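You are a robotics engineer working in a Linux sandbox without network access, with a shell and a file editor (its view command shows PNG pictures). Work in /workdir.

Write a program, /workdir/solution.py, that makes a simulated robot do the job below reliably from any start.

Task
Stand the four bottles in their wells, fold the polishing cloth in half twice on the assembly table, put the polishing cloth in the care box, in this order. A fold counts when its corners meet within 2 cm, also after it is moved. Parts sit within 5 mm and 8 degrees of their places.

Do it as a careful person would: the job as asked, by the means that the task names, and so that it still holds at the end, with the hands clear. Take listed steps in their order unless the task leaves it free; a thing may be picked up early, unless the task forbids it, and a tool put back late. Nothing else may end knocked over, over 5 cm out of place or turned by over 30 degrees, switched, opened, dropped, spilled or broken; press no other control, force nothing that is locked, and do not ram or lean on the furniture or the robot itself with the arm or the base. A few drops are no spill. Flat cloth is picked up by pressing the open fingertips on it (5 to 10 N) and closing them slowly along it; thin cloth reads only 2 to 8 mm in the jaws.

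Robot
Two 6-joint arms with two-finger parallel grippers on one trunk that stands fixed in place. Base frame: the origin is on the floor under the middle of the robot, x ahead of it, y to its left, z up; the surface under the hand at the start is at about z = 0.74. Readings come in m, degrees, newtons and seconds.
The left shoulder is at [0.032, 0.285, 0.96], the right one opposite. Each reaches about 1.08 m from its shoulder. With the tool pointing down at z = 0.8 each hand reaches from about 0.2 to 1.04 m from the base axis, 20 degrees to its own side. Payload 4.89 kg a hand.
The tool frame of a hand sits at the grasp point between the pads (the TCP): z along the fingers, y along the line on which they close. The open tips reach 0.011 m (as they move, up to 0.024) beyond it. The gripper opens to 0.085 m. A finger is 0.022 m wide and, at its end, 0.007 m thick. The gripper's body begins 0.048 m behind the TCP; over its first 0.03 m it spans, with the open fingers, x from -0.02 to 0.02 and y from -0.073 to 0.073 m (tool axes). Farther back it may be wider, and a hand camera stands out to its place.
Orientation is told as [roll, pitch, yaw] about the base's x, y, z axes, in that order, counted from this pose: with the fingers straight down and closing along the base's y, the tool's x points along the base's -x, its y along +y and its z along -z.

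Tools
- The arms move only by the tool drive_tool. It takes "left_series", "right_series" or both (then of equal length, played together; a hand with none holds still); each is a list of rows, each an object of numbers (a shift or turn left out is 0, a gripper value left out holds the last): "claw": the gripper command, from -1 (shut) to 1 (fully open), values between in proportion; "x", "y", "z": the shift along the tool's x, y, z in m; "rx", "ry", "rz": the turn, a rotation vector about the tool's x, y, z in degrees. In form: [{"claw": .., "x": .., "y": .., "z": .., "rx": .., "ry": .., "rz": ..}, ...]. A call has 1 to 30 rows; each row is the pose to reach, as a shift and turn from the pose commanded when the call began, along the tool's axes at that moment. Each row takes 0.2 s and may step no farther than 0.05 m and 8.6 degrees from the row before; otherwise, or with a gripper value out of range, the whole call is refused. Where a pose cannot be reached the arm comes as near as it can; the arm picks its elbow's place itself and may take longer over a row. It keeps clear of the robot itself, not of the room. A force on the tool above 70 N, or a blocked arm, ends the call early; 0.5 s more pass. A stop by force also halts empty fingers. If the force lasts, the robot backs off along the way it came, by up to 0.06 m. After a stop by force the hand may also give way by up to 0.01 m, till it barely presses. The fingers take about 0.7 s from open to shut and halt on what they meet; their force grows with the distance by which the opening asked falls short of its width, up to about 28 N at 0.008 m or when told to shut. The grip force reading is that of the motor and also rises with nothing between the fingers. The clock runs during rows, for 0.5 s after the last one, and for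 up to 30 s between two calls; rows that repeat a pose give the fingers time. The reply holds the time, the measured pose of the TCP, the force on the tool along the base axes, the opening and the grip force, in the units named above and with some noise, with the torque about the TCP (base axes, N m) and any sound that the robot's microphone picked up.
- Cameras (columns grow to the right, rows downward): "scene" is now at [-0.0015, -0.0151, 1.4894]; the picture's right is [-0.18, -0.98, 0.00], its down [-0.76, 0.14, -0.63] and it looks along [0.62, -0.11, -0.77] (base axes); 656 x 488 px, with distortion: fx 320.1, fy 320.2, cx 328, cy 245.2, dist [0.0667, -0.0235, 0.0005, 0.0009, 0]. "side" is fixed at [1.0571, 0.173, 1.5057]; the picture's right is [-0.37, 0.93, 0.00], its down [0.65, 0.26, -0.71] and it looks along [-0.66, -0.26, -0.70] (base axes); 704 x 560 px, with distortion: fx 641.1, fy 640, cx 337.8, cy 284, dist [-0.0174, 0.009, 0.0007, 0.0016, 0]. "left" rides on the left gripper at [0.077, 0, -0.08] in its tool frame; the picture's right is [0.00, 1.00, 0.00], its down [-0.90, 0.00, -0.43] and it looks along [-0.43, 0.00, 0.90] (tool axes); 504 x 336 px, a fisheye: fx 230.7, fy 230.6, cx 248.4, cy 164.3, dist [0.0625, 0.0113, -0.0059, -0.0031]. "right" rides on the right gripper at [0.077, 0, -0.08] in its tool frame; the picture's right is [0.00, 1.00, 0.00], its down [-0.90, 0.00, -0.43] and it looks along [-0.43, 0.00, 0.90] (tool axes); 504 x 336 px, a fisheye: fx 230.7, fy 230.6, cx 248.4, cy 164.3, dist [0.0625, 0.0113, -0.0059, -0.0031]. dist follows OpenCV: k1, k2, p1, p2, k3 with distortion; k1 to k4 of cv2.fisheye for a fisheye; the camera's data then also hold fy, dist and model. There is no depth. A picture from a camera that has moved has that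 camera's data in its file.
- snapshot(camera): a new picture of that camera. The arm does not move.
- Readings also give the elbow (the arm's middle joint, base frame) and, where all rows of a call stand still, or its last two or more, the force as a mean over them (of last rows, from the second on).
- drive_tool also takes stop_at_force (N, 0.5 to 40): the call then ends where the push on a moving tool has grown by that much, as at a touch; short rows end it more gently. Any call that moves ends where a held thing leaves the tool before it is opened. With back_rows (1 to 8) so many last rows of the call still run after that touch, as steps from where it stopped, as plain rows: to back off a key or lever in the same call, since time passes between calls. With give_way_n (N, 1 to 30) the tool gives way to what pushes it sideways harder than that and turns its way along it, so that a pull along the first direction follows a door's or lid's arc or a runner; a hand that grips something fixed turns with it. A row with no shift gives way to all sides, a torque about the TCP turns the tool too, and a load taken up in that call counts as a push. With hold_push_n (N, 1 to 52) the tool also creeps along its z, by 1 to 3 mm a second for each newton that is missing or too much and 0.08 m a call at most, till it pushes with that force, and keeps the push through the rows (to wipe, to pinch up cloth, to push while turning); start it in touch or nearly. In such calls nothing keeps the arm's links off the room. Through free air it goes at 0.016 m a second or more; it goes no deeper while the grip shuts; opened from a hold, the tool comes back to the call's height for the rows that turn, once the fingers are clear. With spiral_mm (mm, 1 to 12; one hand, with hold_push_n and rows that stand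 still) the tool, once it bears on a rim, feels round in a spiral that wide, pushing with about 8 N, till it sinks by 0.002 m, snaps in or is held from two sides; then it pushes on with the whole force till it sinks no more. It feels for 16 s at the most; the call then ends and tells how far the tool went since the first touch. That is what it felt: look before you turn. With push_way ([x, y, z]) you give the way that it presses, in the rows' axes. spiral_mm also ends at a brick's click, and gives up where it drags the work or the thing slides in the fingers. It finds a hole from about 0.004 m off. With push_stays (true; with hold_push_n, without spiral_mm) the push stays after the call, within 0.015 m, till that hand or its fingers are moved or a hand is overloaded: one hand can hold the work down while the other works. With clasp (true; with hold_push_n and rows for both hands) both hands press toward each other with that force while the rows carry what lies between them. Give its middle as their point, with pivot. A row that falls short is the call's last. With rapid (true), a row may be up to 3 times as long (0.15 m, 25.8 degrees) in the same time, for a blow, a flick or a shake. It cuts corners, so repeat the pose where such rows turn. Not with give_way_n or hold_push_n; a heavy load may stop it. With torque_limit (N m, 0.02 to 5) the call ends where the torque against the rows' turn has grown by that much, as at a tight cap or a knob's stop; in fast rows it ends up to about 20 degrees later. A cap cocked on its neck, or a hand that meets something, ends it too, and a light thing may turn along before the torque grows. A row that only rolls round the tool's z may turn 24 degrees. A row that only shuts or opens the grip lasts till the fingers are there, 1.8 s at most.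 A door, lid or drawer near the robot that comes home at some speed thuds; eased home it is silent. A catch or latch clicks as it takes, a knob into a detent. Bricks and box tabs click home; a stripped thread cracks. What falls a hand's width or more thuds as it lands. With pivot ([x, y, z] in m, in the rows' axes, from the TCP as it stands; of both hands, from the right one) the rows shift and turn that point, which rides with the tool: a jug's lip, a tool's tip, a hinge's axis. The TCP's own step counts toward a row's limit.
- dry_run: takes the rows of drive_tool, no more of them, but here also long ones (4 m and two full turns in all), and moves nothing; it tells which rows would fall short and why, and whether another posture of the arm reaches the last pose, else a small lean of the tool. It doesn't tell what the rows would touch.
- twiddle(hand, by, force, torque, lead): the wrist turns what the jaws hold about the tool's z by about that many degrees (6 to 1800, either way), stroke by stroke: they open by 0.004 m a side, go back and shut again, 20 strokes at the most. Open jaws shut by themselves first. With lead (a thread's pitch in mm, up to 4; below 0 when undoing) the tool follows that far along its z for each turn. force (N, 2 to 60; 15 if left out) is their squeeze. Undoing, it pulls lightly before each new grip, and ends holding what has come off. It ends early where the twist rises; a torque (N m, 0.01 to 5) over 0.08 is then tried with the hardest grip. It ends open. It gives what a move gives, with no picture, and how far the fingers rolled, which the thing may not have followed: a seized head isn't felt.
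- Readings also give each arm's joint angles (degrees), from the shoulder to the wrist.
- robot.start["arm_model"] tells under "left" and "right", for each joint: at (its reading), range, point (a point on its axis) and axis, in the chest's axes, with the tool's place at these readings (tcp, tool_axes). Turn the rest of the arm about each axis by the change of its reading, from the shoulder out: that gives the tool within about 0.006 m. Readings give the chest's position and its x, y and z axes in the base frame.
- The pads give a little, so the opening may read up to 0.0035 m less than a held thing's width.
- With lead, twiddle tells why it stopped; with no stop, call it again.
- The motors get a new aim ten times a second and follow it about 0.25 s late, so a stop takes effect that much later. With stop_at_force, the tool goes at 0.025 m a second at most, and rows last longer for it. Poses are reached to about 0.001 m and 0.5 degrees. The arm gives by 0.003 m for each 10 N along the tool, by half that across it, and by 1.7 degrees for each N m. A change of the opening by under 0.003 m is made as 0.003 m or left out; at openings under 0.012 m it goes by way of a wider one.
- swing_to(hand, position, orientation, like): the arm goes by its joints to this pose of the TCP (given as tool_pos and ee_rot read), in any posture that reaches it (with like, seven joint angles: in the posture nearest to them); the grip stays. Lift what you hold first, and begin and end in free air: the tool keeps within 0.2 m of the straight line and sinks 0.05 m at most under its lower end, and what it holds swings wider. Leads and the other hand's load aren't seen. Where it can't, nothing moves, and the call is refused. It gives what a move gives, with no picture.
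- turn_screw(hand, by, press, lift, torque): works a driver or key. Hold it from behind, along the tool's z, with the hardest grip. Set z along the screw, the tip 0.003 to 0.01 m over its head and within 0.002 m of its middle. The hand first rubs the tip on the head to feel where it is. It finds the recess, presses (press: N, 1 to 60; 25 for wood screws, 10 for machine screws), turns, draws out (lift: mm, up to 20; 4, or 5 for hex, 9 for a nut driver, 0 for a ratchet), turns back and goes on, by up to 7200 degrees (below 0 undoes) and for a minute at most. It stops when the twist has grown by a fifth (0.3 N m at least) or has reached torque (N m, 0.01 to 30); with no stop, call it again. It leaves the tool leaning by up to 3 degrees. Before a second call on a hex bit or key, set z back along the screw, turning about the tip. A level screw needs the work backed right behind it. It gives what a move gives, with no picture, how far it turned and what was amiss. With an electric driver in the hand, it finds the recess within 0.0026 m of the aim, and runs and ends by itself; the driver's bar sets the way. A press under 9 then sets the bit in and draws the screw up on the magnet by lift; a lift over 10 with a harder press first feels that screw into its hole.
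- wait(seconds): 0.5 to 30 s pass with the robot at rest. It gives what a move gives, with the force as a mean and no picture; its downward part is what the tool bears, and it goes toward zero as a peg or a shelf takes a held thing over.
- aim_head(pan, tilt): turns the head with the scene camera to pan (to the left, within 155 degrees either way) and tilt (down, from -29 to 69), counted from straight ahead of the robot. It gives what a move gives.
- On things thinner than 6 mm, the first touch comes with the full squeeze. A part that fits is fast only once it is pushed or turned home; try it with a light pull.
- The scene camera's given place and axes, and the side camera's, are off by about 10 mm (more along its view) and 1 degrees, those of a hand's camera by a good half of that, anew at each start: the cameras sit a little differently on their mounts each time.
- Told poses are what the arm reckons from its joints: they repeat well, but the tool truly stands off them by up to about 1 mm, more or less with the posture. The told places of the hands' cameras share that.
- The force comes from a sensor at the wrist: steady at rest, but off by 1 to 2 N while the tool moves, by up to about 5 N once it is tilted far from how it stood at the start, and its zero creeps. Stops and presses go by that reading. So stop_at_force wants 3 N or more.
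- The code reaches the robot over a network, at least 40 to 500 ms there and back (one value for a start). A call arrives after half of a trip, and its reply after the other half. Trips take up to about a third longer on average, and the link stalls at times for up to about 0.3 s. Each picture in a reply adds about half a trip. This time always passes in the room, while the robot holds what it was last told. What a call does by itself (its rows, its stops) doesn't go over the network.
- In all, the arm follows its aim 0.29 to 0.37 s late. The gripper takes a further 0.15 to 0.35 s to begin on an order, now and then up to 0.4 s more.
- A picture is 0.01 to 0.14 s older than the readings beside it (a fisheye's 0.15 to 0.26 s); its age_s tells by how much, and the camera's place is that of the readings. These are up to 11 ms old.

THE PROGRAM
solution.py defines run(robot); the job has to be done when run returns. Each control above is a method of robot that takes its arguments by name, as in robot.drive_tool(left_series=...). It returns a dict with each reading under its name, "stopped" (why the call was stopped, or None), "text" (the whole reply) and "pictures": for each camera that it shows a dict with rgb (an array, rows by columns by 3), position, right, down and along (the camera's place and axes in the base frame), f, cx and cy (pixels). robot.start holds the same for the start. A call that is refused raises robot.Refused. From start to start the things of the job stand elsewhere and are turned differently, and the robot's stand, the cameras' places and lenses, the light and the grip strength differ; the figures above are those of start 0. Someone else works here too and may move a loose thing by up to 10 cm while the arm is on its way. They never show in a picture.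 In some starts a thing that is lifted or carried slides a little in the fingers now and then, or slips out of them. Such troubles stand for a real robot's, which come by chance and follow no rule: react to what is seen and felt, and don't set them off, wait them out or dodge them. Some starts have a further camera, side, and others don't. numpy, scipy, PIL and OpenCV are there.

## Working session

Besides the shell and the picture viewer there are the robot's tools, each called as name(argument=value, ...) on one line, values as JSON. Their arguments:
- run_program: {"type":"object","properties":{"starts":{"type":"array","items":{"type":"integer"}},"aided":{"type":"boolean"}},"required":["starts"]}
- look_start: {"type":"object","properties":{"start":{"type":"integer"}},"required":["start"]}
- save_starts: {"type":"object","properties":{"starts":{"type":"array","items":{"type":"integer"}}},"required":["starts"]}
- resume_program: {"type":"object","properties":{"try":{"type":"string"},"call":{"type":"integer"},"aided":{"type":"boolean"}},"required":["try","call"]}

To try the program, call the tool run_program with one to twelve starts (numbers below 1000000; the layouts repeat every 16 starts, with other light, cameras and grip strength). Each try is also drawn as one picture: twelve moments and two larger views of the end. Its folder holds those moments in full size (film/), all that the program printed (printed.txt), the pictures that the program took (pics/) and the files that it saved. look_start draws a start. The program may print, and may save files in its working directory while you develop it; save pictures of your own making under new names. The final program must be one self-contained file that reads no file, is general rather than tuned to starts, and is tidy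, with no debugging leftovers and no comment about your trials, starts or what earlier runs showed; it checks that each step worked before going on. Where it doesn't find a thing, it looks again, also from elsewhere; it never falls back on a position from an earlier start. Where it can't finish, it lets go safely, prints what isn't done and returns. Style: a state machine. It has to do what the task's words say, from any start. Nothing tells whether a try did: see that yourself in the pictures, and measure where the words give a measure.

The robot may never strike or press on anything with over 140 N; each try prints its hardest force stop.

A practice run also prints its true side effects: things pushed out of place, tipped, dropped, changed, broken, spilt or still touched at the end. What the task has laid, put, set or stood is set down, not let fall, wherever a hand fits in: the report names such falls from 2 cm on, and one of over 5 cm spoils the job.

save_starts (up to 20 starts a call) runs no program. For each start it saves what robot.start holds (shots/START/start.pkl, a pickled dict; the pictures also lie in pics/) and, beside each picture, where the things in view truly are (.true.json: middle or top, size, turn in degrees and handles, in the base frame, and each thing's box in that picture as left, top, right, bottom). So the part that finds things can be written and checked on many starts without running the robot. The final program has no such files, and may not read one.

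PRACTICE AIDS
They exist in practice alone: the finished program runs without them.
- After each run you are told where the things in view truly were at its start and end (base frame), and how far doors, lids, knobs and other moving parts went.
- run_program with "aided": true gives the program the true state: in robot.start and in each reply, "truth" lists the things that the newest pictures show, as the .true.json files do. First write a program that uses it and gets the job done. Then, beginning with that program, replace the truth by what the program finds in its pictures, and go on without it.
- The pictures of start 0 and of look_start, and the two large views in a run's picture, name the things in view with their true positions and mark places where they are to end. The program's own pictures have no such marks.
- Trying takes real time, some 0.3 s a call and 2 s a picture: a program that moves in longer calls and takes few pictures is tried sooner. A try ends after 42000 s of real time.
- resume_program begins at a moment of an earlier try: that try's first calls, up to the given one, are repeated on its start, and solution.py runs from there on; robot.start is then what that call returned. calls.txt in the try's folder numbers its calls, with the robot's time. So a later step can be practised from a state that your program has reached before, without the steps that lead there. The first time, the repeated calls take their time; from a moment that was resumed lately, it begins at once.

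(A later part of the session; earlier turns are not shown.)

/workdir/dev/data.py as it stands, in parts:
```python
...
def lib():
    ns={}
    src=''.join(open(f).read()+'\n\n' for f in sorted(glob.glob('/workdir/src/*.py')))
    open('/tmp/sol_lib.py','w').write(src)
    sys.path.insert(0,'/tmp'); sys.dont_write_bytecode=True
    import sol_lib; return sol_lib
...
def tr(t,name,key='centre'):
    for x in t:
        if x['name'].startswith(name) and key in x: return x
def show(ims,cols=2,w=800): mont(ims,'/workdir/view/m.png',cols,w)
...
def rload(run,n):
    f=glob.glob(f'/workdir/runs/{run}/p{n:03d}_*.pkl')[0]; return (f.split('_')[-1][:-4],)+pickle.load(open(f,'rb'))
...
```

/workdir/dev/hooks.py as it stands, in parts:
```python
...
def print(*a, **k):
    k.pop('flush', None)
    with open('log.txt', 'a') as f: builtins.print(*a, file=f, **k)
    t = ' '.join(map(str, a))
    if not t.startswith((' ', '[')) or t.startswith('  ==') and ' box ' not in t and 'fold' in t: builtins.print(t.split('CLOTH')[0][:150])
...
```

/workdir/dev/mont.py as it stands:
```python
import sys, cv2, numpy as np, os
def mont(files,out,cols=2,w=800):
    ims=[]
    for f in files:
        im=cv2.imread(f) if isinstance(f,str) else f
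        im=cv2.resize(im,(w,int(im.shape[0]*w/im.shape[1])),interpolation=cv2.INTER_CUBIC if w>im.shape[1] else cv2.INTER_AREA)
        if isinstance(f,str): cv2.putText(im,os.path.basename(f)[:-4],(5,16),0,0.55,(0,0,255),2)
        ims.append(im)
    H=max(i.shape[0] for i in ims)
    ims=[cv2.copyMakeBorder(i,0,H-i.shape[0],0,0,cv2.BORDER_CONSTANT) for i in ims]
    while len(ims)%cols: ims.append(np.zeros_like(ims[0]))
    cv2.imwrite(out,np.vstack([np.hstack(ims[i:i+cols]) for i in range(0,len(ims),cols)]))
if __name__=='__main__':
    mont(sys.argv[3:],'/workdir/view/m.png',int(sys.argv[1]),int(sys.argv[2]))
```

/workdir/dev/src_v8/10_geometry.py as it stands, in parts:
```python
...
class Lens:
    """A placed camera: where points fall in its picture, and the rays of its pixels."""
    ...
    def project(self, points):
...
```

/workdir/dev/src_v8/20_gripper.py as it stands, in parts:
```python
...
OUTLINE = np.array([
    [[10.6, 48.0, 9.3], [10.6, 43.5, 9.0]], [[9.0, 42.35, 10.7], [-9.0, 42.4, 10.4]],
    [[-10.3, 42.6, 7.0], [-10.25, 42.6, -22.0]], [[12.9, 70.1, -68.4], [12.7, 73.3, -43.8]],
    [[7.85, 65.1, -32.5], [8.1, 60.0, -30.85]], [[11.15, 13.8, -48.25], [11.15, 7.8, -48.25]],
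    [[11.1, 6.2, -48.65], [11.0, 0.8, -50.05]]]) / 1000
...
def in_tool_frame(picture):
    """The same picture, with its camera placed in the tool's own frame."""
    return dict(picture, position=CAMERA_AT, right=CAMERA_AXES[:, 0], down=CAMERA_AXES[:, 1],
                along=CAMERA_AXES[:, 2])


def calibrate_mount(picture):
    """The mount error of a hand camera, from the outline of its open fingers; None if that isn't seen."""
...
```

```bash
cd /workdir; cat src/50_box.py
```

```text
# ---------------------------------------------------------------- the care box and the room

BOARD_TOP, BOX_FLOOR, BLOCK_TOP, BOX_RIM = TABLE + 0.012, TABLE + 0.016, TABLE + 0.043, TABLE + 0.057
BOX_HALF_WIDTH = 0.112
# Each well's place along the block, from the block's middle, and its radius.
WELLS = {"filler": (-0.0857, 0.0154), "polish": (-0.0358, 0.0184),
         "cleaner": (0.0221, 0.0264), "sealer": (0.0821, 0.0219)}


class Box:
    """The care box. Its origin is the middle of the well block; x runs from the open floor toward the block."""

    def __init__(self, origin, yaw):
        self.origin, self.yaw, self.axes = at(origin, 0.0), yaw, turn(UP, yaw)

    def point(self, x, y, z):
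        return self.origin + self.axes @ np.array([x, y, z])

    def local(self, points):
        return (points - self.origin) @ self.axes

    def well(self, kind, z=BOX_FLOOR):
        return self.point(0.0, WELLS[kind.name][0], z)

    @property
    def floor(self):
        return self.point(-0.152, 0.0, BOX_FLOOR)

    def outside(self, points):
        """Level distance from the box's outer walls; below zero inside."""
        q = self.local(points)
        return corner_distance(np.abs(q[..., 0] + 0.116) - 0.155, np.abs(q[..., 1]) - 0.115)

    def off_board(self, points):
        """Level distance from the board that carries the box; below zero over it."""
        q = self.local(points)
        return corner_distance(np.abs(q[..., 0] + 0.116) - 0.16, np.abs(q[..., 1] - 0.055) - 0.18)

    def distance(self, points):
        q, side, z = self.local(points), self.outside(points), points[..., 2]
        return np.minimum.reduce([
            corner_distance(np.abs(side + 0.0015) - 0.0015, z - BOX_RIM), corner_distance(side, z - BOX_FLOOR),
            corner_distance(np.abs(q[..., 0]) - 0.036, np.abs(q[..., 1]) - BOX_HALF_WIDTH, z - BLOCK_TOP)])

    def holds(self, bottle):
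        """Whether the bottle stands in its own well."""
        off = bottle.foot - self.well(bottle.kind)
        return bottle.tilt < 8 and np.hypot(*off[:2]) < 0.006 and abs(off[2]) < 0.009


def find_box(shots, bottles=()):
    """Search the shots for the dark block, and for the cardboard floor on one side of it."""
    grid = Grid((0.65, -0.2), (0.42, 0.6), 0.004)
    slate, seen = level_map(shots, "slate", grid, BLOCK_TOP, bottles)
    card, _ = level_map(shots, "card", grid, BOX_FLOOR, bottles)
    dark = ((2 * slate - 1) * seen).astype(np.float32)
    offsets = Grid((0, 0), 0.14, grid.cell).points(0.0)
    floor = Grid((-0.152, 0), 0.09, 0.01).points(0.0)
    best, box = 0.45, None
    for yaw in range(-90, 90, 3):
        q = offsets @ turn(UP, yaw)
        edge = corner_distance(np.abs(q[..., 0]) - 0.036, np.abs(q[..., 1]) - BOX_HALF_WIDTH)
        pattern = np.where(edge < 0, 1.0, np.where(edge < 0.016, -1.0, 0.0))
        for y, radius in WELLS.values():
            pattern[np.hypot(q[..., 0], np.abs(q[..., 1]) - abs(y)) < radius] = 0.0
        fit = cv2.filter2D(dark, -1, (pattern / np.abs(pattern).sum()).astype(np.float32),
                           borderType=cv2.BORDER_CONSTANT)
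        _, value, _, uv = cv2.minMaxLoc(fit)
        for way in (yaw, wrap(yaw + 180)):
            guess = Box(grid.xy(uv), way)
            total = value + 0.5 * (sample(card, grid.uv(guess.origin + floor @ guess.axes.T)).mean() - 0.7)
            if total > best:
                best, box = total, guess
    return box


def refine_box(shots, guess, kinds, bottles=(), spans=(5.0, 3.0, 2.0)):
    """Fit the rims of these empty wells. Gives the box and the share of the seen rims that it explains."""
    ring = np.array([heading(a) for a in range(0, 360, 8)])
    rims = np.vstack([ring * WELLS[k.name][1] + [0, WELLS[k.name][0], BLOCK_TOP] for k in kinds])
    outs = np.vstack([ring] * len(kinds))
    spread = np.array([0.01, 0.01, 0.002 if len(shots) > 1 else 0.0002, 3.0 if len(kinds) > 1 else 0.1])
    images = [np.where(shot.known * ~silhouette_mask(shot.lens, bottles) > 0,
                       shot.rgb @ np.float32([-0.6, 0.3, 1.0]), np.float32(np.nan)) for shot in shots]

    def placed(y, points):
        return guess.origin + y[:3] + points @ turn(UP, guess.yaw + y[3]).T

    x, share = np.zeros(4), 0.0
    for span in spans:
        marks, seen = [], 0
        for shot, image in zip(shots, images):
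            uv = shot.lens.project(placed(x, rims))
            out = shot.lens.project(placed(x, rims + 1e-4 * outs)) - uv
            out /= np.linalg.norm(out, axis=1)[:, None]
            offset, strength = find_edges(image, uv, out, span)
            seen += np.isfinite(sample(image, uv[:, None] + out[:, None] * [[-span - 1], [span + 1]], np.nan)).all(1).sum()
            good = strength > 0.3
            marks.append((shot.lens, rims[good], (uv + offset[:, None] * out)[good], out[good]))

        def misfit(y):
            return np.concatenate([((lens.project(placed(y, points)) - edge) * out).sum(1)
                                   for lens, points, edge, out in marks if len(points)] + [y / spread])

        fit = least_squares(misfit, x, loss="cauchy", f_scale=0.5, x_scale=spread, max_nfev=30)
        x, share = fit.x, (np.abs(fit.fun[:-4]) < 0.8).sum() / max(seen, 25)
    return Box(guess.origin + x[:3], guess.yaw + x[3]), share


def disc(radius, cell):
    size = 2 * int(round(radius / cell)) + 1
    return cv2.getStructuringElement(cv2.MORPH_ELLIPSE, (size, size))


def largest_part(mask):
    labels, count = ndimage.label(mask)
    return labels == 1 + np.argmax(np.bincount(labels.ravel())[1:]) if count else mask


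class Room:
    """What is known of the table and the things on it."""

    def __init__(self):
        self.grid = Grid((0.7, 0.0), (0.5, 0.85), 0.005)
        self.box, self.board, self.bottles = None, None, {}
        self.table = np.zeros(self.grid.shape, bool)
        self.clutter = np.zeros(self.grid.shape, np.float32)
        self.cloth = np.zeros(self.grid.shape, np.float32)

    def others(self, kind):
        return [bottle for bottle in self.bottles.values() if bottle.kind is not kind]

    def map_table(self, shots):
        """Where the table is, and where things lie on it that are no part of the job."""
        grid, bottles = self.grid, list(self.bottles.values())
        wood, seen = level_map(shots, "wood", grid, TABLE, bottles)
        bare = cv2.morphologyEx((cv2.blur(wood, (3, 3)) > 0.6).astype(np.uint8), cv2.MORPH_OPEN, disc(0.02, grid.cell))
        bare = largest_part((bare > 0) | (self.box.outside(grid.points(TABLE)) < 0))
        table = np.zeros(grid.shape, np.uint8)
        cv2.fillConvexPoly(table, cv2.convexHull(np.argwhere(bare)[:, ::-1].astype(np.int32)), 1)
        self.table |= table > 0
        familiar = sum(level_map(shots, name, grid, TABLE, bottles)[0] for name in ("brown", "green"))
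        strange = self.table & seen & (familiar < 0.3) & (self.box.outside(grid.points(TABLE)) > 0.02)
        strange = cv2.morphologyEx(strange.astype(np.uint8), cv2.MORPH_OPEN, disc(0.015, grid.cell))
        self.clutter = self._mound(strange > 0, 0.15, 2.5)

    def map_cloth(self, shots):
        green, seen = level_map(shots, "green", self.grid, TABLE + 0.005, list(self.bottles.values()))
        outline = cv2.morphologyEx(np.where(seen, green > 0.7, self.cloth > 0.015).astype(np.uint8),
                                   cv2.MORPH_OPEN, disc(0.005, self.grid.cell))
        self.cloth = self._mound(largest_part((outline > 0) & self.table), 0.085, 1.3)

    def cloth_middle(self):
        cells = np.argwhere(self.cloth > 0)
        return at(self.grid.xy(cells.mean(0)[::-1]), 0.0) if len(cells) * self.grid.cell ** 2 > 0.004 else None

    def _mound(self, outline, top, slope):
        inward = ndimage.distance_transform_edt(outline) * self.grid.cell
        return (np.minimum(0.012 + slope * inward, top) * outline).astype(np.float32)

    def support(self, points):
        """The height at which a place rests things; nan well off the table."""
        near = ndimage.maximum_filter(self.table, 5)
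        z = np.where(self.board.off_board(points) < 0, BOARD_TOP, TABLE)
        z = np.where(self.box.outside(points) < 0, BOX_FLOOR, z)
        reachable = np.linalg.norm((points - RIGHT.base)[..., :2], axis=-1) < 1.05
        return np.where((self.at(near, points) > 0.5) & reachable, z, np.nan)

    def can_rest(self, bottle):
        """Whether a bottle could be in this pose: over the table, and neither afloat nor sunk into something."""
        lowest = bottle.place(bottle.kind.body)[:, 2].min()
        ceiling = BOX_RIM if self.box.outside(bottle.middle) < 0.03 else BOARD_TOP + self.at(self.cloth, bottle.middle)
        return (TABLE - 0.012 < lowest < ceiling + 0.012 and self.box.distance(bottle.middle) > -0.002
                and self.at(self.table, bottle.middle) > 0.5)

    def at(self, layer, points):
        return sample(np.asarray(layer, np.float32), self.grid.uv(points))

    def over(self, layer, points):
        """How far the points are above a mound."""
        height = self.at(layer, points)
        return np.where(height > 0.004, 0.7 * (points[..., 2] - TABLE - height), 1.0)

    def distance(self, points, skip=None):
        """Signed distance from all that is hard, but for the table and the bottle of the kind skip."""
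        parts = [corner_distance(self.board.off_board(points), points[..., 2] - BOARD_TOP),
                 self.box.distance(points), self.over(self.clutter, points)]
        return np.minimum.reduce(parts + [bottle.distance(points) for bottle in self.others(skip)])
```

```bash
cd /workdir; cat src/20_gripper.py src/30_shot.py; cat dev/vr.py; cat dev/data.py | head -60
```

```text
# ---------------------------------------------------------------- the gripper and its camera

# Edges of one half of the open gripper's outline as its own camera sees it (tool frame, mm).
OUTLINE = np.array([
    [[10.6, 48.0, 9.3], [10.6, 43.5, 9.0]], [[9.0, 42.35, 10.7], [-9.0, 42.4, 10.4]],
    [[-10.3, 42.6, 7.0], [-10.25, 42.6, -22.0]], [[12.9, 70.1, -68.4], [12.7, 73.3, -43.8]],
    [[7.85, 65.1, -32.5], [8.1, 60.0, -30.85]], [[11.15, 13.8, -48.25], [11.15, 7.8, -48.25]],
    [[11.1, 6.2, -48.65], [11.0, 0.8, -50.05]]]) / 1000
CAMERA_AT = np.array([0.0768, 0.0, -0.0806])
CAMERA_AXES = np.array([[0.0, -0.9025, -0.4307], [1.0, 0.0, 0.0], [0.0, -0.4307, 0.9025]])
MIRROR = np.array([1.0, -1.0, 1.0])


def in_tool_frame(picture):
    """The same picture, with its camera placed in the tool's own frame."""
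    return dict(picture, position=CAMERA_AT, right=CAMERA_AXES[:, 0], down=CAMERA_AXES[:, 1],
                along=CAMERA_AXES[:, 2])


def calibrate_mount(picture):
    """The mount error of a hand camera, from the outline of its open fingers; None if that isn't seen."""
    lens = Lens(in_tool_frame(picture))
    red = picture["rgb"][..., 0].astype(np.float32)
    share = np.linspace(0, 1, 10)[None, :, None]
    half = (OUTLINE[:, :1] * (1 - share) + OUTLINE[:, 1:] * share).reshape(-1, 3)
    along = np.repeat(OUTLINE[:, 1] - OUTLINE[:, 0], 10, axis=0)
    points, along = np.vstack([half, half * MIRROR]), np.vstack([along, -along * MIRROR])

    def outward():
        uv = lens.project(points)
        t = lens.project(points + 0.01 * along) - uv
        return uv, t[:, ::-1] * [-1, 1] / np.linalg.norm(t, axis=1)[:, None]

    uv, normal = outward()
    steps = np.arange(-0.018, 0.0181, 0.001)
    shifts = np.stack(np.meshgrid(steps, steps, steps[::2]), -1).reshape(-1, 3)
    moved = lens.project(points[None] - (shifts @ lens.axes.T)[:, None])
    soft = cv2.GaussianBlur(red, (0, 0), 1.5)
    contrast = sample(soft, moved + 3 * normal, np.nan) - sample(soft, moved - 3 * normal, np.nan)
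    fix = np.r_[shifts[np.nan_to_num(np.clip(contrast, -40, 60)).sum(1).argmax()], 0, 0, 0]
    spread = np.array([0.009] * 3 + [0.018] * 3)
    for span in (5, 3, 2):
        lens.correct(fix)
        uv, normal = outward()
        offset, strength = find_edges(red, uv, normal, span)
        good = strength > 2
        edge = uv + offset[:, None] * normal

        def misfit(x):
            lens.correct(x)
            return np.r_[((lens.project(points) - edge) * normal).sum(1)[good], x / spread]

        fit = least_squares(misfit, fix, loss="soft_l1", f_scale=0.4, x_scale=0.001)
        fix = fit.x
    return fix if good.sum() > 55 and np.median(np.abs(fit.fun)) < 0.35 else None


def find_edges(image, uv, normal, span):
    """Where, within span pixels along each normal, the image rises most steeply, and how steeply."""
    offsets = np.arange(-span - 1, span + 1.01, 0.25)
    profile = sample(image, uv[:, None] + offsets[None, :, None] * normal[:, None], np.nan)
    slope = ndimage.gaussian_filter1d(profile, 3, order=1, mode="nearest")
    whole = np.isfinite(slope).all(1)
    slope = np.nan_to_num(slope)
    best, rows = slope.argmax(1), np.arange(len(uv))
    inner = np.clip(best, 2, len(offsets) - 3)
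    a, b, c = slope[rows, inner - 1], slope[rows, inner], slope[rows, inner + 1]
    fine = np.clip(0.5 * (a - c) / np.minimum(a - 2 * b + c, -1e-9), -1, 1)
    return offsets[inner] + 0.25 * fine, np.where(whole & (best == inner), b, 0.0)


def block(x, y, z, step=1.0):
    """Points on the faces of a box that spans the ranges x, y and z."""
    lines = [np.linspace(a, b, max(2, int(math.ceil(abs(b - a) / step)) + 1)) for a, b in (x, y, z)]
    grid = np.stack(np.meshgrid(*lines, indexing="ij"), -1)
    face = np.ones(grid.shape[:3], bool)
    face[1:-1, 1:-1, 1:-1] = False
    return grid[face]


def drum(radius, z, step=1.0, count=16):
    """Points on a cylinder about the z axis."""
    ring = radius * np.array([heading(a) for a in np.arange(count) * 360 / count])
    levels = np.linspace(z[0], z[1], max(2, int(math.ceil(abs(z[1] - z[0]) / step)) + 1))
    return np.vstack([ring + level * UP for level in levels])


def finger_parts(width, step=1.0):
    """The convex parts of both fingers at this opening, as points in the tool frame."""
    h, e = width / 2, tip_reach(width)
    knuckle = block((-0.0195, 0.0195), (h + 0.001, h + 0.013), (e - 0.052, e - 0.039), step)
    outer = block((-0.0135, 0.0135), (h + 0.019, h + 0.032), (e - 0.057, e - 0.043), step)
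    hinge = block((-0.0195, 0.0195), (0.007, 0.019), (-0.09, -0.08), step)
    elbow = block((-0.0135, 0.0135), (0.055, 0.069), (-0.098, -0.086), step)
    pad = block((-0.011, 0.011), (h, h + 0.0072), (e - 0.0375, e), step)
    back = np.vstack([block((-0.007, 0.007), (h, h + 0.011), (e - 0.012, e - 0.007), step),
                      block((-0.008, 0.008), (h, h + 0.016), (e - 0.045, e - 0.036), step)])
    parts = [pad, back, np.vstack([knuckle, outer])]
    for a, b in ((knuckle, hinge), (outer, elbow)):
        parts.append(np.vstack([a, b, (a + b.mean(0) - a.mean(0)) * 0.5 + a * 0.5]))
    return parts + [part * MIRROR for part in parts]


def palm_parts(step=1.0):
    return [block((-0.013, 0.013), (-0.015, 0.015), (-0.06, -0.048), step),
            block((-0.02, 0.02), (-0.03, 0.03), (-0.08, -0.056), step),
            block((-0.032, 0.032), (-0.032, 0.032), (-0.1, -0.078), step)]


def gripper_mask(picture, fix, width):
    """The pixels of a hand camera's picture that its own gripper may cover."""
    lens = Lens(in_tool_frame(picture), fix)
    mask = np.zeros(picture["rgb"].shape[:2], np.uint8)
    for part in finger_parts(width) + palm_parts():
        uv = np.clip(lens.project(part), -500, 1500)
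        cv2.fillConvexPoly(mask, cv2.convexHull(np.round(uv).astype(np.int32)), 1)
    return cv2.dilate(mask, np.ones((5, 5), np.uint8)) > 0
# ---------------------------------------------------------------- pictures and colours

def ramp(value, low, high):
    return np.clip((value - low) / (high - low), 0.0, 1.0)


def chroma(rgb):
    """Red and blue against green, as logarithms, and the brightness."""
    soft = cv2.GaussianBlur(rgb.astype(np.float32), (0, 0), 0.7) + 4
    return np.log(soft[..., 0] / soft[..., 1]), np.log(soft[..., 2] / soft[..., 1]), soft[..., 1]


def wood_tint(picture):
    """The commonest colour of the bright middle of a picture that looks down on the table."""
    red, blue, light = chroma(picture["rgb"])
    rows, cols = light.shape
    middle = (slice(rows // 5, rows), slice(cols // 8, -cols // 8))
    bright = light[middle] > np.percentile(light[middle], 55)
    values = np.stack([red[middle][bright], blue[middle][bright]], -1)
    tint = np.median(values, 0)
    for _ in range(5):
        tint = values[np.linalg.norm(values - tint, axis=1) < 0.06].mean(0)
    return tint


class Shot:
    """A hand camera's picture, sorted by colour; colours count from that of the table's wood."""

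    def __init__(self, picture, fix, tint, width):
        self.lens = Lens(picture, fix)
        self.rgb = picture["rgb"].astype(np.float32)
        red, blue, light = chroma(picture["rgb"])
        self.red, self.blue = red - np.float32(tint[0]), blue - np.float32(tint[1])
        rows, cols = np.indices(light.shape)
        off_axis = np.hypot(cols - self.lens.centre[0], rows - self.lens.centre[1]) / self.lens.focal[0]
        self.known = (~gripper_mask(picture, fix, width) & (off_axis < 1.12)).astype(np.float32)
        woody = (np.hypot(self.red - 0.03, self.blue + 0.02) < 0.1) & (self.known > 0)
        self.light = light / np.float32(np.percentile(light[woody], 88) if woody.sum() > 2000 else 160.0)
        self._maps = {}

    def colour(self, name):
        """How much each pixel looks like the named material, from 0 to 1."""
        if name not in self._maps:
            r, b, light = self.red, self.blue, self.light
            neutral = ramp(b, 0.05, 0.14) * ramp(r, -0.5, -0.36) * ramp(r + b, 0.3, 0.2)
            self._maps[name] = {
                "white": lambda: neutral * ramp(light, 0.38, 0.56),
                "grey": lambda: neutral * ramp(light, 0.28, 0.44) * ramp(light, 1.45, 1.25),
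                "glare": lambda: neutral * ramp(light, 1.05, 0.85),
                "black": lambda: ramp(b, 0.04, 0.16) * ramp(r, -0.5, -0.36) * ramp(r + b, 0.42, 0.28)
                * ramp(light, 0.62, 0.42),
                "teal": lambda: ramp(r, -0.26, -0.46) * ramp(b, 0.04, 0.16),
                "orange": lambda: ramp(r - b, 0.25, 0.45) * ramp(r, 0.04, 0.12),
                "green": lambda: ramp(r, -0.14, -0.38) * ramp(b, 0.12, 0.02),
                "slate": lambda: ramp(b, 0.12, 0.26) * ramp(r, -0.46, -0.34) * ramp(r, 0.0, -0.08)
                * ramp(light, 0.8, 0.6),
                "card": lambda: ramp(r - b, 0.06, 0.13) * ramp(r - b, 0.42, 0.3),
                "brown": lambda: ramp(np.abs(r - b - 0.06), 0.26, 0.2) * ramp(np.abs(r + b - 0.03), 0.17, 0.12),
                "wood": lambda: ramp(np.abs(r - b), 0.16, 0.11) * ramp(b, 0.12, 0.07)
                * ramp(np.abs(cv2.GaussianBlur(r + b, (0, 0), 2) + 0.02), 0.085, 0.055),
            }[name]().astype(np.float32)
        return self._maps[name]


def level_map(shots, name, grid, z, bottles=()):
    """The named colour on a level plane, averaged over the shots, and where any of them sees that plane."""
    points, value, seen = grid.points(z), 0.0, 0.0
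    for shot in shots:
        known = shot.known * ~silhouette_mask(shot.lens, bottles)
        layers = sample(np.dstack([shot.colour(name) * known, known]), shot.lens.project(points))
        value, seen = value + layers[..., 0], seen + layers[..., 1]
    return (value / np.maximum(seen, 1e-3)).astype(np.float32), seen > 0.5
# raw crops: vr.py COLS run:pic ...
import sys; sys.path.insert(0,'/workdir/dev')
from data import *
S=lib(); ims=[]
for a in sys.argv[2:]:
    run,n=a.split(':'); run=glob.glob(f'/workdir/runs/{run}*')[0].split('/')[-1]
    sh,t,l=rshot(S,run,int(n)); k=2
    g=np.percentile(sh.rgb[...,1],97)
    im=cv2.resize(np.clip(sh.rgb*245/g,0,255).astype(np.uint8)[...,::-1],None,fx=k,fy=k,interpolation=cv2.INTER_CUBIC)
    c=tr(t or [],'polishing cloth')
    if c:
        for i,p in enumerate(c['own_corners']):
            u=tuple(int(round(v)) for v in (sh.lens.project(np.array(p))+0.5)*k-0.5); cv2.circle(im,u,2,(0,0,255),-1); cv2.putText(im,str(i),(u[0]+4,u[1]-4),0,0.5,(0,0,255))
    im=im[:480,180:-180].copy(); cv2.putText(im,a,(10,25),0,0.8,(255,0,0),2); ims.append(im)
show(ims,int(sys.argv[1]),min(648,1950//int(sys.argv[1])))
import pickle,glob,sys,os,numpy as np,cv2
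sys.path.insert(0,'/workdir/dev')
from mont import mont
np.set_printoptions(precision=4,suppress=True,linewidth=220)
def lib():
    ns={}
    src=''.join(open(f).read()+'\n\n' for f in sorted(glob.glob('/workdir/src/*.py')))
    open('/tmp/sol_lib.py','w').write(src)
    sys.path.insert(0,'/tmp'); sys.dont_write_bytecode=True
    import sol_lib; return sol_lib
STARTS=[17,20,21,22,23,26,27,28,29,30,31]
def load(s,n): return pickle.load(open(f'/workdir/runs/013_start{s}/{n}.pkl','rb'))
def tr(t,name,key='centre'):
    for x in t:
        if x['name'].startswith(name) and key in x: return x
def show(ims,cols=2,w=800): mont(ims,'/workdir/view/m.png',cols,w)
def fixes(S):
    f='/tmp/fixes.pkl'
    if not os.path.exists(f): pickle.dump({(s,h):S.calibrate_mount(load(s,'a_'+h)[0]) for s in STARTS+[19] for h in('left','right')},open(f,'wb'))
    return pickle.load(open(f,'rb'))
def shot(S,F,s,n,cache={}):
    h=n.split('_')[1]; p,t,l=load(s,n)
    if (s,h) not in cache: cache[s,h]=S.wood_tint(load(s,'a_'+h)[0])
    return S.Shot(p,F[s,h],cache[s,h],l[h+'_gripper_width'])
def alltruth(s):
    T={}
    for n in('a_scene','a_left','a_right'):
        for x in load(s,n)[1]: T[x['name']+('_top' if 'top' in x else '')]=x
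    return T
def rload(run,n):
    f=glob.glob(f'/workdir/runs/{run}/p{n:03d}_*.pkl')[0]; return (f.split('_')[-1][:-4],)+pickle.load(open(f,'rb'))
def rshot(S,run,n,tool=False):
    h,p,t,l,F,T=rload(run,n); F,T=rload(run,max(n,3))[4:]; return S.Shot(S.in_tool_frame(p) if tool else p,F[h],T[h],l[h+'_gripper_width']),t,l
def overlay(S,sh,bottles=(),k=3,mask=True):
    im=sh.rgb.astype(np.uint8)[...,::-1].copy()
    if mask: im[sh.known<0.5,0]=np.minimum(im[sh.known<0.5,0].astype(int)+50,255)
    im=cv2.resize(im,None,fx=k,fy=k,interpolation=cv2.INTER_CUBIC)
    for b in bottles:
        P,N=S.contour(b,sh.lens.place)
        for u in (sh.lens.project(b.foot+P)+0.5)*k-0.5: cv2.circle(im,tuple(int(round(v)) for v in u),2,(0,0,255),-1)
    return im
```

```bash
cd /workdir; ls runs/080_start177 | head -20; python3 dev/vr.py 3 080_start177:1 080_start177:3 080_start177:9 080_start177:11 080_start177:20 080_start177:63 2>&1 | tail -3
```

```text
calls.txt
film
film.png
log.txt
p001_left.pkl
p002_right.pkl
p003_right.pkl
p004_right.pkl
p005_right.pkl
p006_right.pkl
p007_right.pkl
p008_right.pkl
p009_right.pkl
p010_right.pkl
p011_right.pkl
p012_right.pkl
p013_right.pkl
p014_right.pkl
p015_right.pkl
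p016_right.pkl
```

View /workdir/view/m.png

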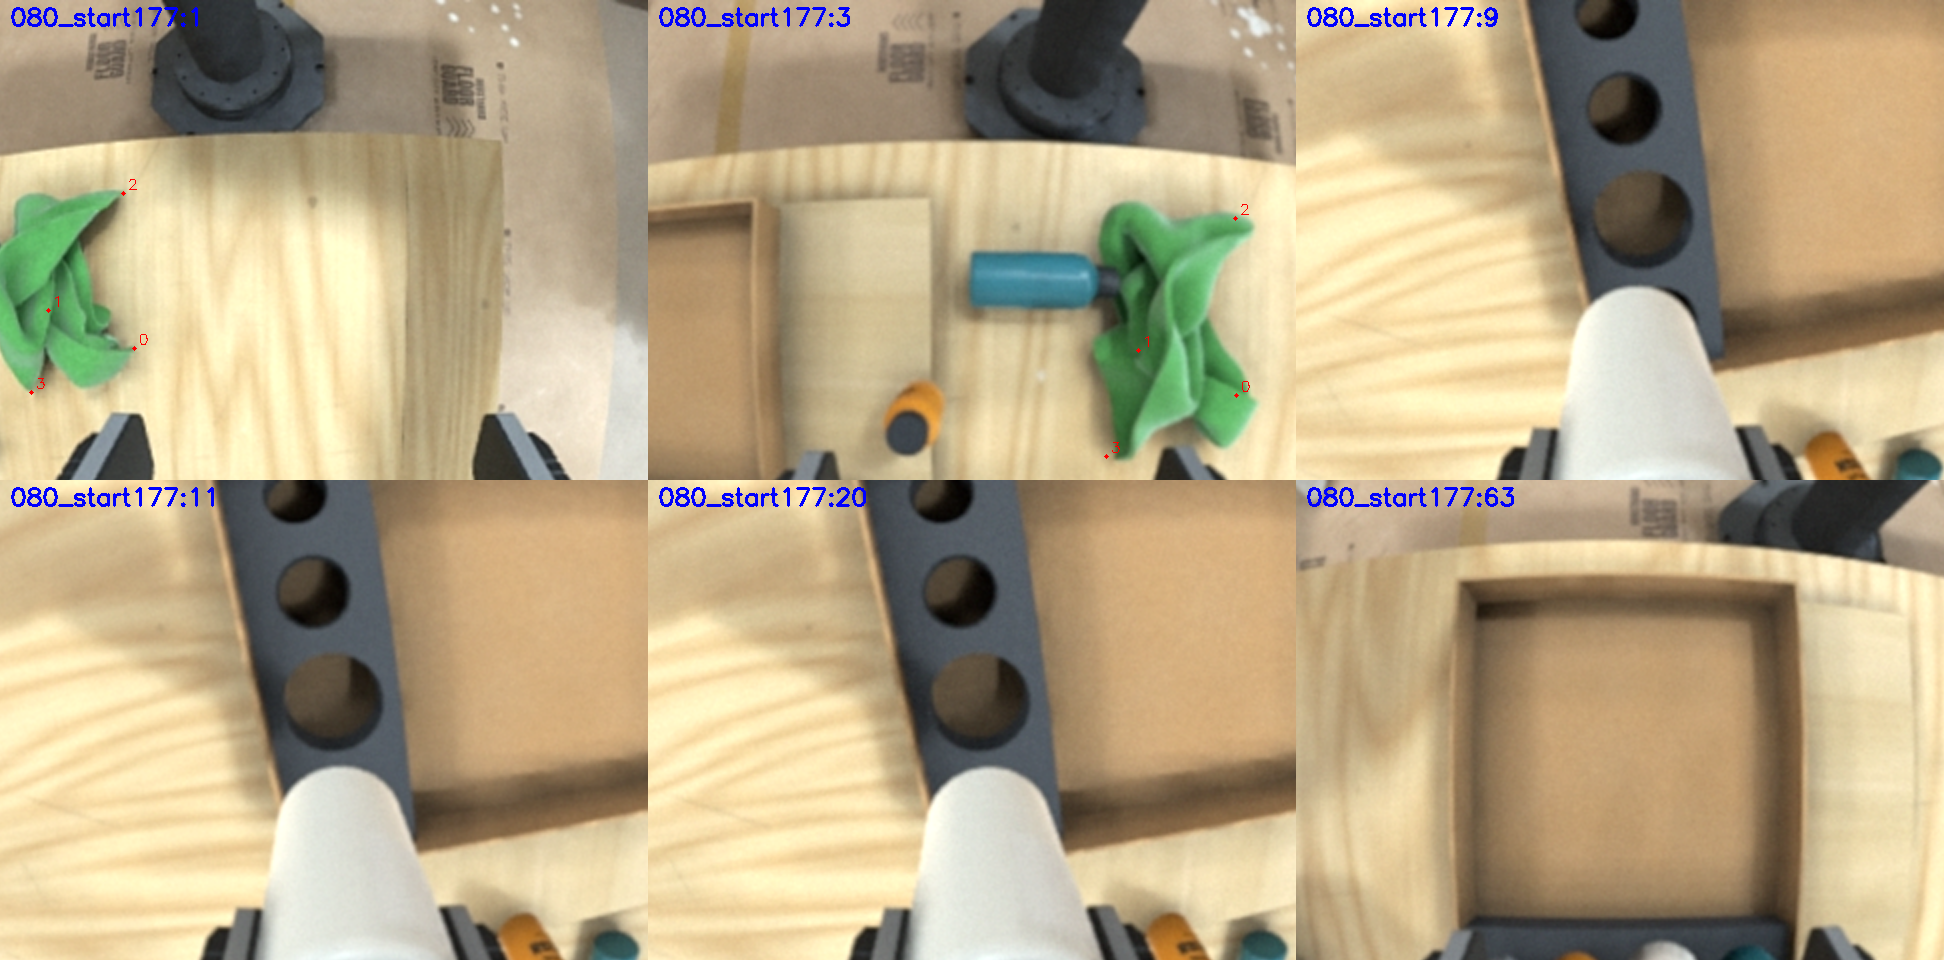

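```bash
cd /workdir; cat > /tmp/a1.py <<'EOF'
import sys; sys.path.insert(0,'/workdir/dev')
from data import *
import re
S=lib()
# for all runs from 070 on: fix, survey box error
rows=[]
for d in sorted(glob.glob('runs/0[6-8]*_start*')):
    run=d.split('/')[-1]
    try: h,p,t,l,F,T=rload(run,3)
    except Exception as e: continue
    if not t or not os.path.exists(d+'/log.txt'): continue
    m=re.search(r'box \[\s*(\S+)\s+(\S+)\s+\S+\s*\] (\S+)',open(d+'/log.txt').read())
    b=tr(t,'care box','top')
    if not m or not b: continue
    true=np.array(b['top'][:2])+[0.152,0]
    print(run,'err',((np.array([float(m[1]),float(m[2])])-true)*1000).round(1),m[3],'fix',(F['right'][:3]*1000).round(1),np.degrees(F['right'][3:]).round(2))
EOF
python3 /tmp/a1.py | sort -k1.10 -u | tail -70
```

```text
076_start100 err [ 0.4 -0.5] -0.1 fix [ 0.6 -2.3 -0.2] [-0.36  0.1  -0.13]
076_start105 err [-0.4 -1.6] 0.0 fix [-5.2  3.6 -9.3] [-0.37  0.35  0.3 ]
076_start106 err [-0.6 -1. ] -0.1 fix [ 1.8 -4.7  6.3] [0.26 0.06 0.18]
076_start108 err [1.1 0.5] 0.2 fix [ -0.   -3.  -11.9] [-0.11 -0.05  0.42]
076_start110 err [ 0.5 -1.1] -0.0 fix [ -3.3   0.7 -12.4] [-0.3   0.09  1.06]
076_start111 err [0.3 0. ] 0.2 fix [-0.8 -2.1 -7.1] [-0.78  0.21  0.49]
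077_start112 err [-3.1  0.6] -0.2 fix [ 2.8 -1.9  4.2] [-0.56 -0.44  0.23]
078_start112 err [-3.1  0.8] -0.2 fix [ 2.8 -1.9  4.2] [-0.56 -0.44  0.23]
078_start114 err [-0.5 -1. ] 0.0 fix [-3.8  0.2 -8.9] [-0.43  0.75 -0.34]
077_start114 err [-0.5 -1.5] 0.0 fix [-3.8  0.2 -8.9] [-0.43  0.75 -0.34]
077_start117 err [ 0.3 -0.2] -0.1 fix [ 3.9 -1.2 -1.3] [-0.34  0.48 -0.14]
078_start117 err [0.1 0. ] -0.1 fix [ 3.9 -1.2 -1.2] [-0.34  0.49 -0.14]
078_start118 err [-0.9 -1.7] 0.2 fix [-3.   1.5 12.4] [-0.33 -0.24  0.58]
077_start118 err [-1.1 -1.6] 0.2 fix [-3.   1.5 12.4] [-0.33 -0.24  0.58]
078_start120 err [-0.1 -0.5] 0.1 fix [-5.1  1.7 -5.7] [-0.22  0.05 -0.27]
077_start120 err [0.2 0.3] 0.0 fix [-5.1  1.7 -5.7] [-0.22  0.06 -0.27]
077_start121 err [-1.1 -0.7] -0.1 fix [-1.4 -3.8 -7. ] [-0.5   0.17  0.67]
078_start128 err [-0.3 -0.7] 0.1 fix [  0.7   1.  -12.8] [-0.34  0.09 -0.32]
078_start133 err [0.8 1.2] 0.1 fix [-7.2 -4.6  6. ] [-0.36 -0.03 -0.08]
078_start136 err [-1.1 -0.9] -0.1 fix [-2.2 -2.  -7.4] [-0.28  0.19  0.14]
079_start144 err [2.5 1.1] 0.5 fix [-4.5  0.   8.5] [-1.65  1.12 -0.07]
079_start146 err [-0.1 -1. ] -0.2 fix [ 1.8  0.7 -5.2] [-0.74  0.3  -0.32]
079_start149 err [-0.4 -0.4] -0.0 fix [ 0.7 -7.4 -5.4] [-0.21  0.21  0.02]
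079_start152 err [ 1.9 -1.3] 0.2 fix [-0.5  0.9 -4.2] [-0.51  0.31  0.09]
079_start160 err [ 0.  -0.4] 0.0 fix [ 1.9 -3.7 -2.8] [ 0.23 -0.82  0.58]
079_start162 err [-0.1 -0.1] -0.0 fix [-6.5  1.6 11.2] [-0.41 -0.34  0.83]
079_start165 err [-0.3  0.7] 0.2 fix [ 3.5  5.2 11.8] [-0.24  0.24  0.65]
079_start168 err [-2.3 -0.7] -0.2 fix [-5.  -0.5 10. ] [0.27 0.03 0.55]
080_start169 err [-1.3 -0.6] -0.1 fix [ 2.3 -2.3 -7.2] [-0.42  0.58  0.05]
080_start170 err [-1.3 -0.2] -0.1 fix [ 4.5 -0.8  2.5] [-0.27 -0.43 -0.23]
080_start171 err [-1.3 -0.4] -0.3 fix [4.5 0.6 1.2] [-0.92  0.48 -0.11]
080_start172 err [ 0.1 -0.4] 0.0 fix [-2.  -1.1 -2.7] [-0.26 -0.54  0.18]
080_start173 err [ 0.  -0.8] -0.0 fix [ 6.6 -0.4  2.3] [-0.06  0.1   0.25]
080_start174 err [-0.9 -0.2] -0.1 fix [ 6.3 -2.1  7.5] [-0.02  0.45  0.25]
080_start175 err [0.5 0.1] -0.0 fix [ -9.1  -4.5 -12.7] [ 0.02  0.57 -0.12]
080_start176 err [ 0.4 -0.4] 0.1 fix [1.1 1.1 1.6] [-0.19  0.04  0.31]
080_start177 err [9.  3.7] 1.2 fix [-13.5  -9.4   0.7] [-0.61  1.59 -0.99]
080_start178 err [-1.3 -0.4] -0.1 fix [-4.1 -4.4  7.7] [ 0.07  0.22 -0.11]
080_start179 err [-0.7 -1.6] -0.0 fix [ 0.3 -0.3  5.4] [ 0.04 -0.33  0.32]
080_start180 err [-0.7 -0.6] -0.0 fix [-0.2 -5.8 -5.8] [ 0.15 -0.18  0.13]
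076_start48 err [-0.2 -0.7] -0.1 fix [ -1.7   4.7 -10.2] [-0.35  0.32 -0.1 ]
072_start48 err [-0.4 -0.5] -0.1 fix [ -1.7   4.7 -10.2] [-0.35  0.32 -0.09]
076_start50 err [-0.8 -1.3] 0.1 fix [ 0.6  2.4 -0. ] [-0.84  0.36 -0.05]
072_start50 err [-0.8 -1.4] 0.0 fix [ 0.6  2.4 -0. ] [-0.84  0.36 -0.05]
072_start51 err [0.5 0.4] -0.1 fix [-0.2 -5.9 -2.2] [-0.71 -0.34  0.62]
072_start53 err [-0.7  0.5] 0.1 fix [ 0.  -1.3 -0.2] [ 0.11 -0.35 -0.08]
072_start54 err [-0.5 -1.5] 0.0 fix [  3.3  -0.7 -11.3] [-0.36  0.03 -0.22]
076_start54 err [-0.7 -1.3] 0.0 fix [  3.3  -0.7 -11.3] [-0.36  0.03 -0.22]
072_start55 err [0.5 0. ] -0.0 fix [-1.5 -4.5 -0.6] [-0.13  0.28 -0.05]
076_start56 err [-1.2  1.3] 0.0 fix [-1.4  3.7 -2.3] [0.11 0.41 0.17]
072_start56 err [-2.3  1.5] -0.1 fix [-1.1  3.9 -2.4] [0.29 0.32 0.26]
072_start57 err [ 0.7 -1.4] -0.1 fix [-3.5 -1.   2.5] [-0.68 -0.26  0.11]
072_start59 err [-1.5 -0.1] -0.3 fix [ 1.8 -0.3  7.2] [ 0.43 -0.06  0.7 ]
076_start59 err [-1.6 -0.6] -0.3 fix [ 1.8 -0.3  7.2] [ 0.43 -0.06  0.69]
072_start61 err [ 0.2 -0.5] 0.0 fix [-3.2 -0.3 -4. ] [-0.39 -0.09  0.27]
072_start63 err [-2.1 -0.5] -0.2 fix [ 0.3 -1.8 11.8] [ 0.13 -0.07  0.33]
072_start76 err [2.  0.2] 0.3 fix [ 0.9 -4.5 -4.8] [-0.17  0.36  1.  ]
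076_start97 err [0.3 1. ] 0.1 fix [ 0.8  4.5 -6.5] [-0.31  0.38  0.42]
```

```bash
cd /workdir; cat src/10_geometry.py | sed -n 95,163p; cat > /tmp/a2.py <<'EOF'
import sys; sys.path.insert(0,'/workdir/dev')
from data import *
S=lib(); ims=[]
for run in sys.argv[1:]:
  for n in (1,2):
    h,p,t,l,F,T=rload(run,n)
    if h!='right': continue
    fix=S.calibrate_mount(p); print(run,h,fix)
    lens=S.Lens(S.in_tool_frame(p),fix); k=4
    im=cv2.resize(np.clip((p['rgb']/255.)**0.6*255,0,255).astype(np.uint8)[...,::-1],None,fx=k,fy=k,interpolation=cv2.INTER_CUBIC)
    share = np.linspace(0, 1, 10)[None, :, None]
    half = (S.OUTLINE[:, :1] * (1 - share) + S.OUTLINE[:, 1:] * share).reshape(-1, 3)
    for u in (lens.project(np.vstack([half,half*S.MIRROR]))+0.5)*k-0.5: cv2.circle(im,tuple(int(round(v)) for v in u),2,(0,0,255),-1)
    ims.append(im[600:])
show(ims,1,1900)
EOF
python3 /tmp/a2.py 080_start177 079_start144
```

```text
    """A placed camera: where points fall in its picture, and the rays of its pixels."""

    def __init__(self, picture, fix=None):
        u, _, vt = np.linalg.svd(np.column_stack([picture["right"], picture["down"], picture["along"]]))
        self.told_axes, self.told_place = u @ vt, np.array(picture["position"], float)
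        self.focal = np.array([picture["f"], picture.get("fy", picture["f"])])
        self.centre = np.array([picture["cx"], picture["cy"]])
        self.dist = np.array(picture.get("dist", np.zeros(5)), float)
        self.fisheye = picture.get("model") == "fisheye"
        self.size = picture["rgb"].shape[1::-1]
        self.correct(np.zeros(6) if fix is None else fix)

    def correct(self, fix):
        """Apply a mount error: a shift (m) and a turn (rad) in the camera's own axes."""
        self.place = self.told_place + self.told_axes @ fix[:3]
        self.axes = self.told_axes @ Rotation.from_rotvec(fix[3:]).as_matrix()

    def _bend(self, theta):
        k, t2 = self.dist, theta * theta
        return theta * (1 + t2 * (k[0] + t2 * (k[1] + t2 * (k[2] + t2 * k[3]))))

    def project(self, points):
        c = (np.asarray(points, float) - self.place) @ self.axes
        off = np.maximum(np.hypot(c[..., 0], c[..., 1]), 1e-9)
        theta = np.arctan2(off, c[..., 2])
        limit = 1.35 if self.fisheye else 1.05
        if self.fisheye:
            radius = self._bend(np.minimum(theta, limit))
        else:
            r, k = np.tan(np.minimum(theta, limit)), self.dist
            radius = r * (1 + r * r * (k[0] + r * r * (k[1] + r * r * k[4])))
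        radius = np.where(theta > limit, radius + 10 * (theta - limit) + 1, radius)
        return c[..., :2] * (radius / off)[..., None] * self.focal + self.centre

    def rays(self, uv):
        xy = (np.asarray(uv, float) - self.centre) / self.focal
        radius = np.maximum(np.hypot(xy[..., 0], xy[..., 1]), 1e-9)
        grid = np.linspace(0, 1.35 if self.fisheye else 1.05, 400)
        if self.fisheye:
            table = self._bend(grid)
        else:
            r, k = np.tan(grid), self.dist
            table = np.maximum.accumulate(r * (1 + r * r * (k[0] + r * r * (k[1] + r * r * k[4]))))
        theta = np.interp(radius, table, grid)
        c = np.concatenate([xy * (np.sin(theta) / radius)[..., None], np.cos(theta)[..., None]], -1)
        return c @ self.axes.T

    def on_level(self, uv, z):
        d = self.rays(uv)
        return self.place + d * ((z - self.place[2]) / np.minimum(d[..., 2], -0.02))[..., None]


class Grid:
    """A level map: rows run along the base's x, columns along its y."""

    def __init__(self, centre, half, cell):
        half = np.broadcast_to(half, 2)
        self.origin, self.cell = np.asarray(centre[:2], float) - half, cell
        self.shape = tuple(int(round(2 * h / cell)) + 1 for h in half)

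    def points(self, z):
        i, j = np.indices(self.shape)
        return np.stack([self.origin[0] + i * self.cell, self.origin[1] + j * self.cell, np.full(self.shape, z)], -1)

    def xy(self, uv):
        return self.origin + np.asarray(uv, float)[..., ::-1] * self.cell

    def uv(self, xy):
        return ((np.asarray(xy, float)[..., :2] - self.origin) / self.cell)[..., ::-1]
080_start177 right [-0.0135 -0.0094  0.0007 -0.0107  0.0277 -0.0172]
079_start144 right [-0.0045  0.      0.0085 -0.0287  0.0196 -0.0012]
```

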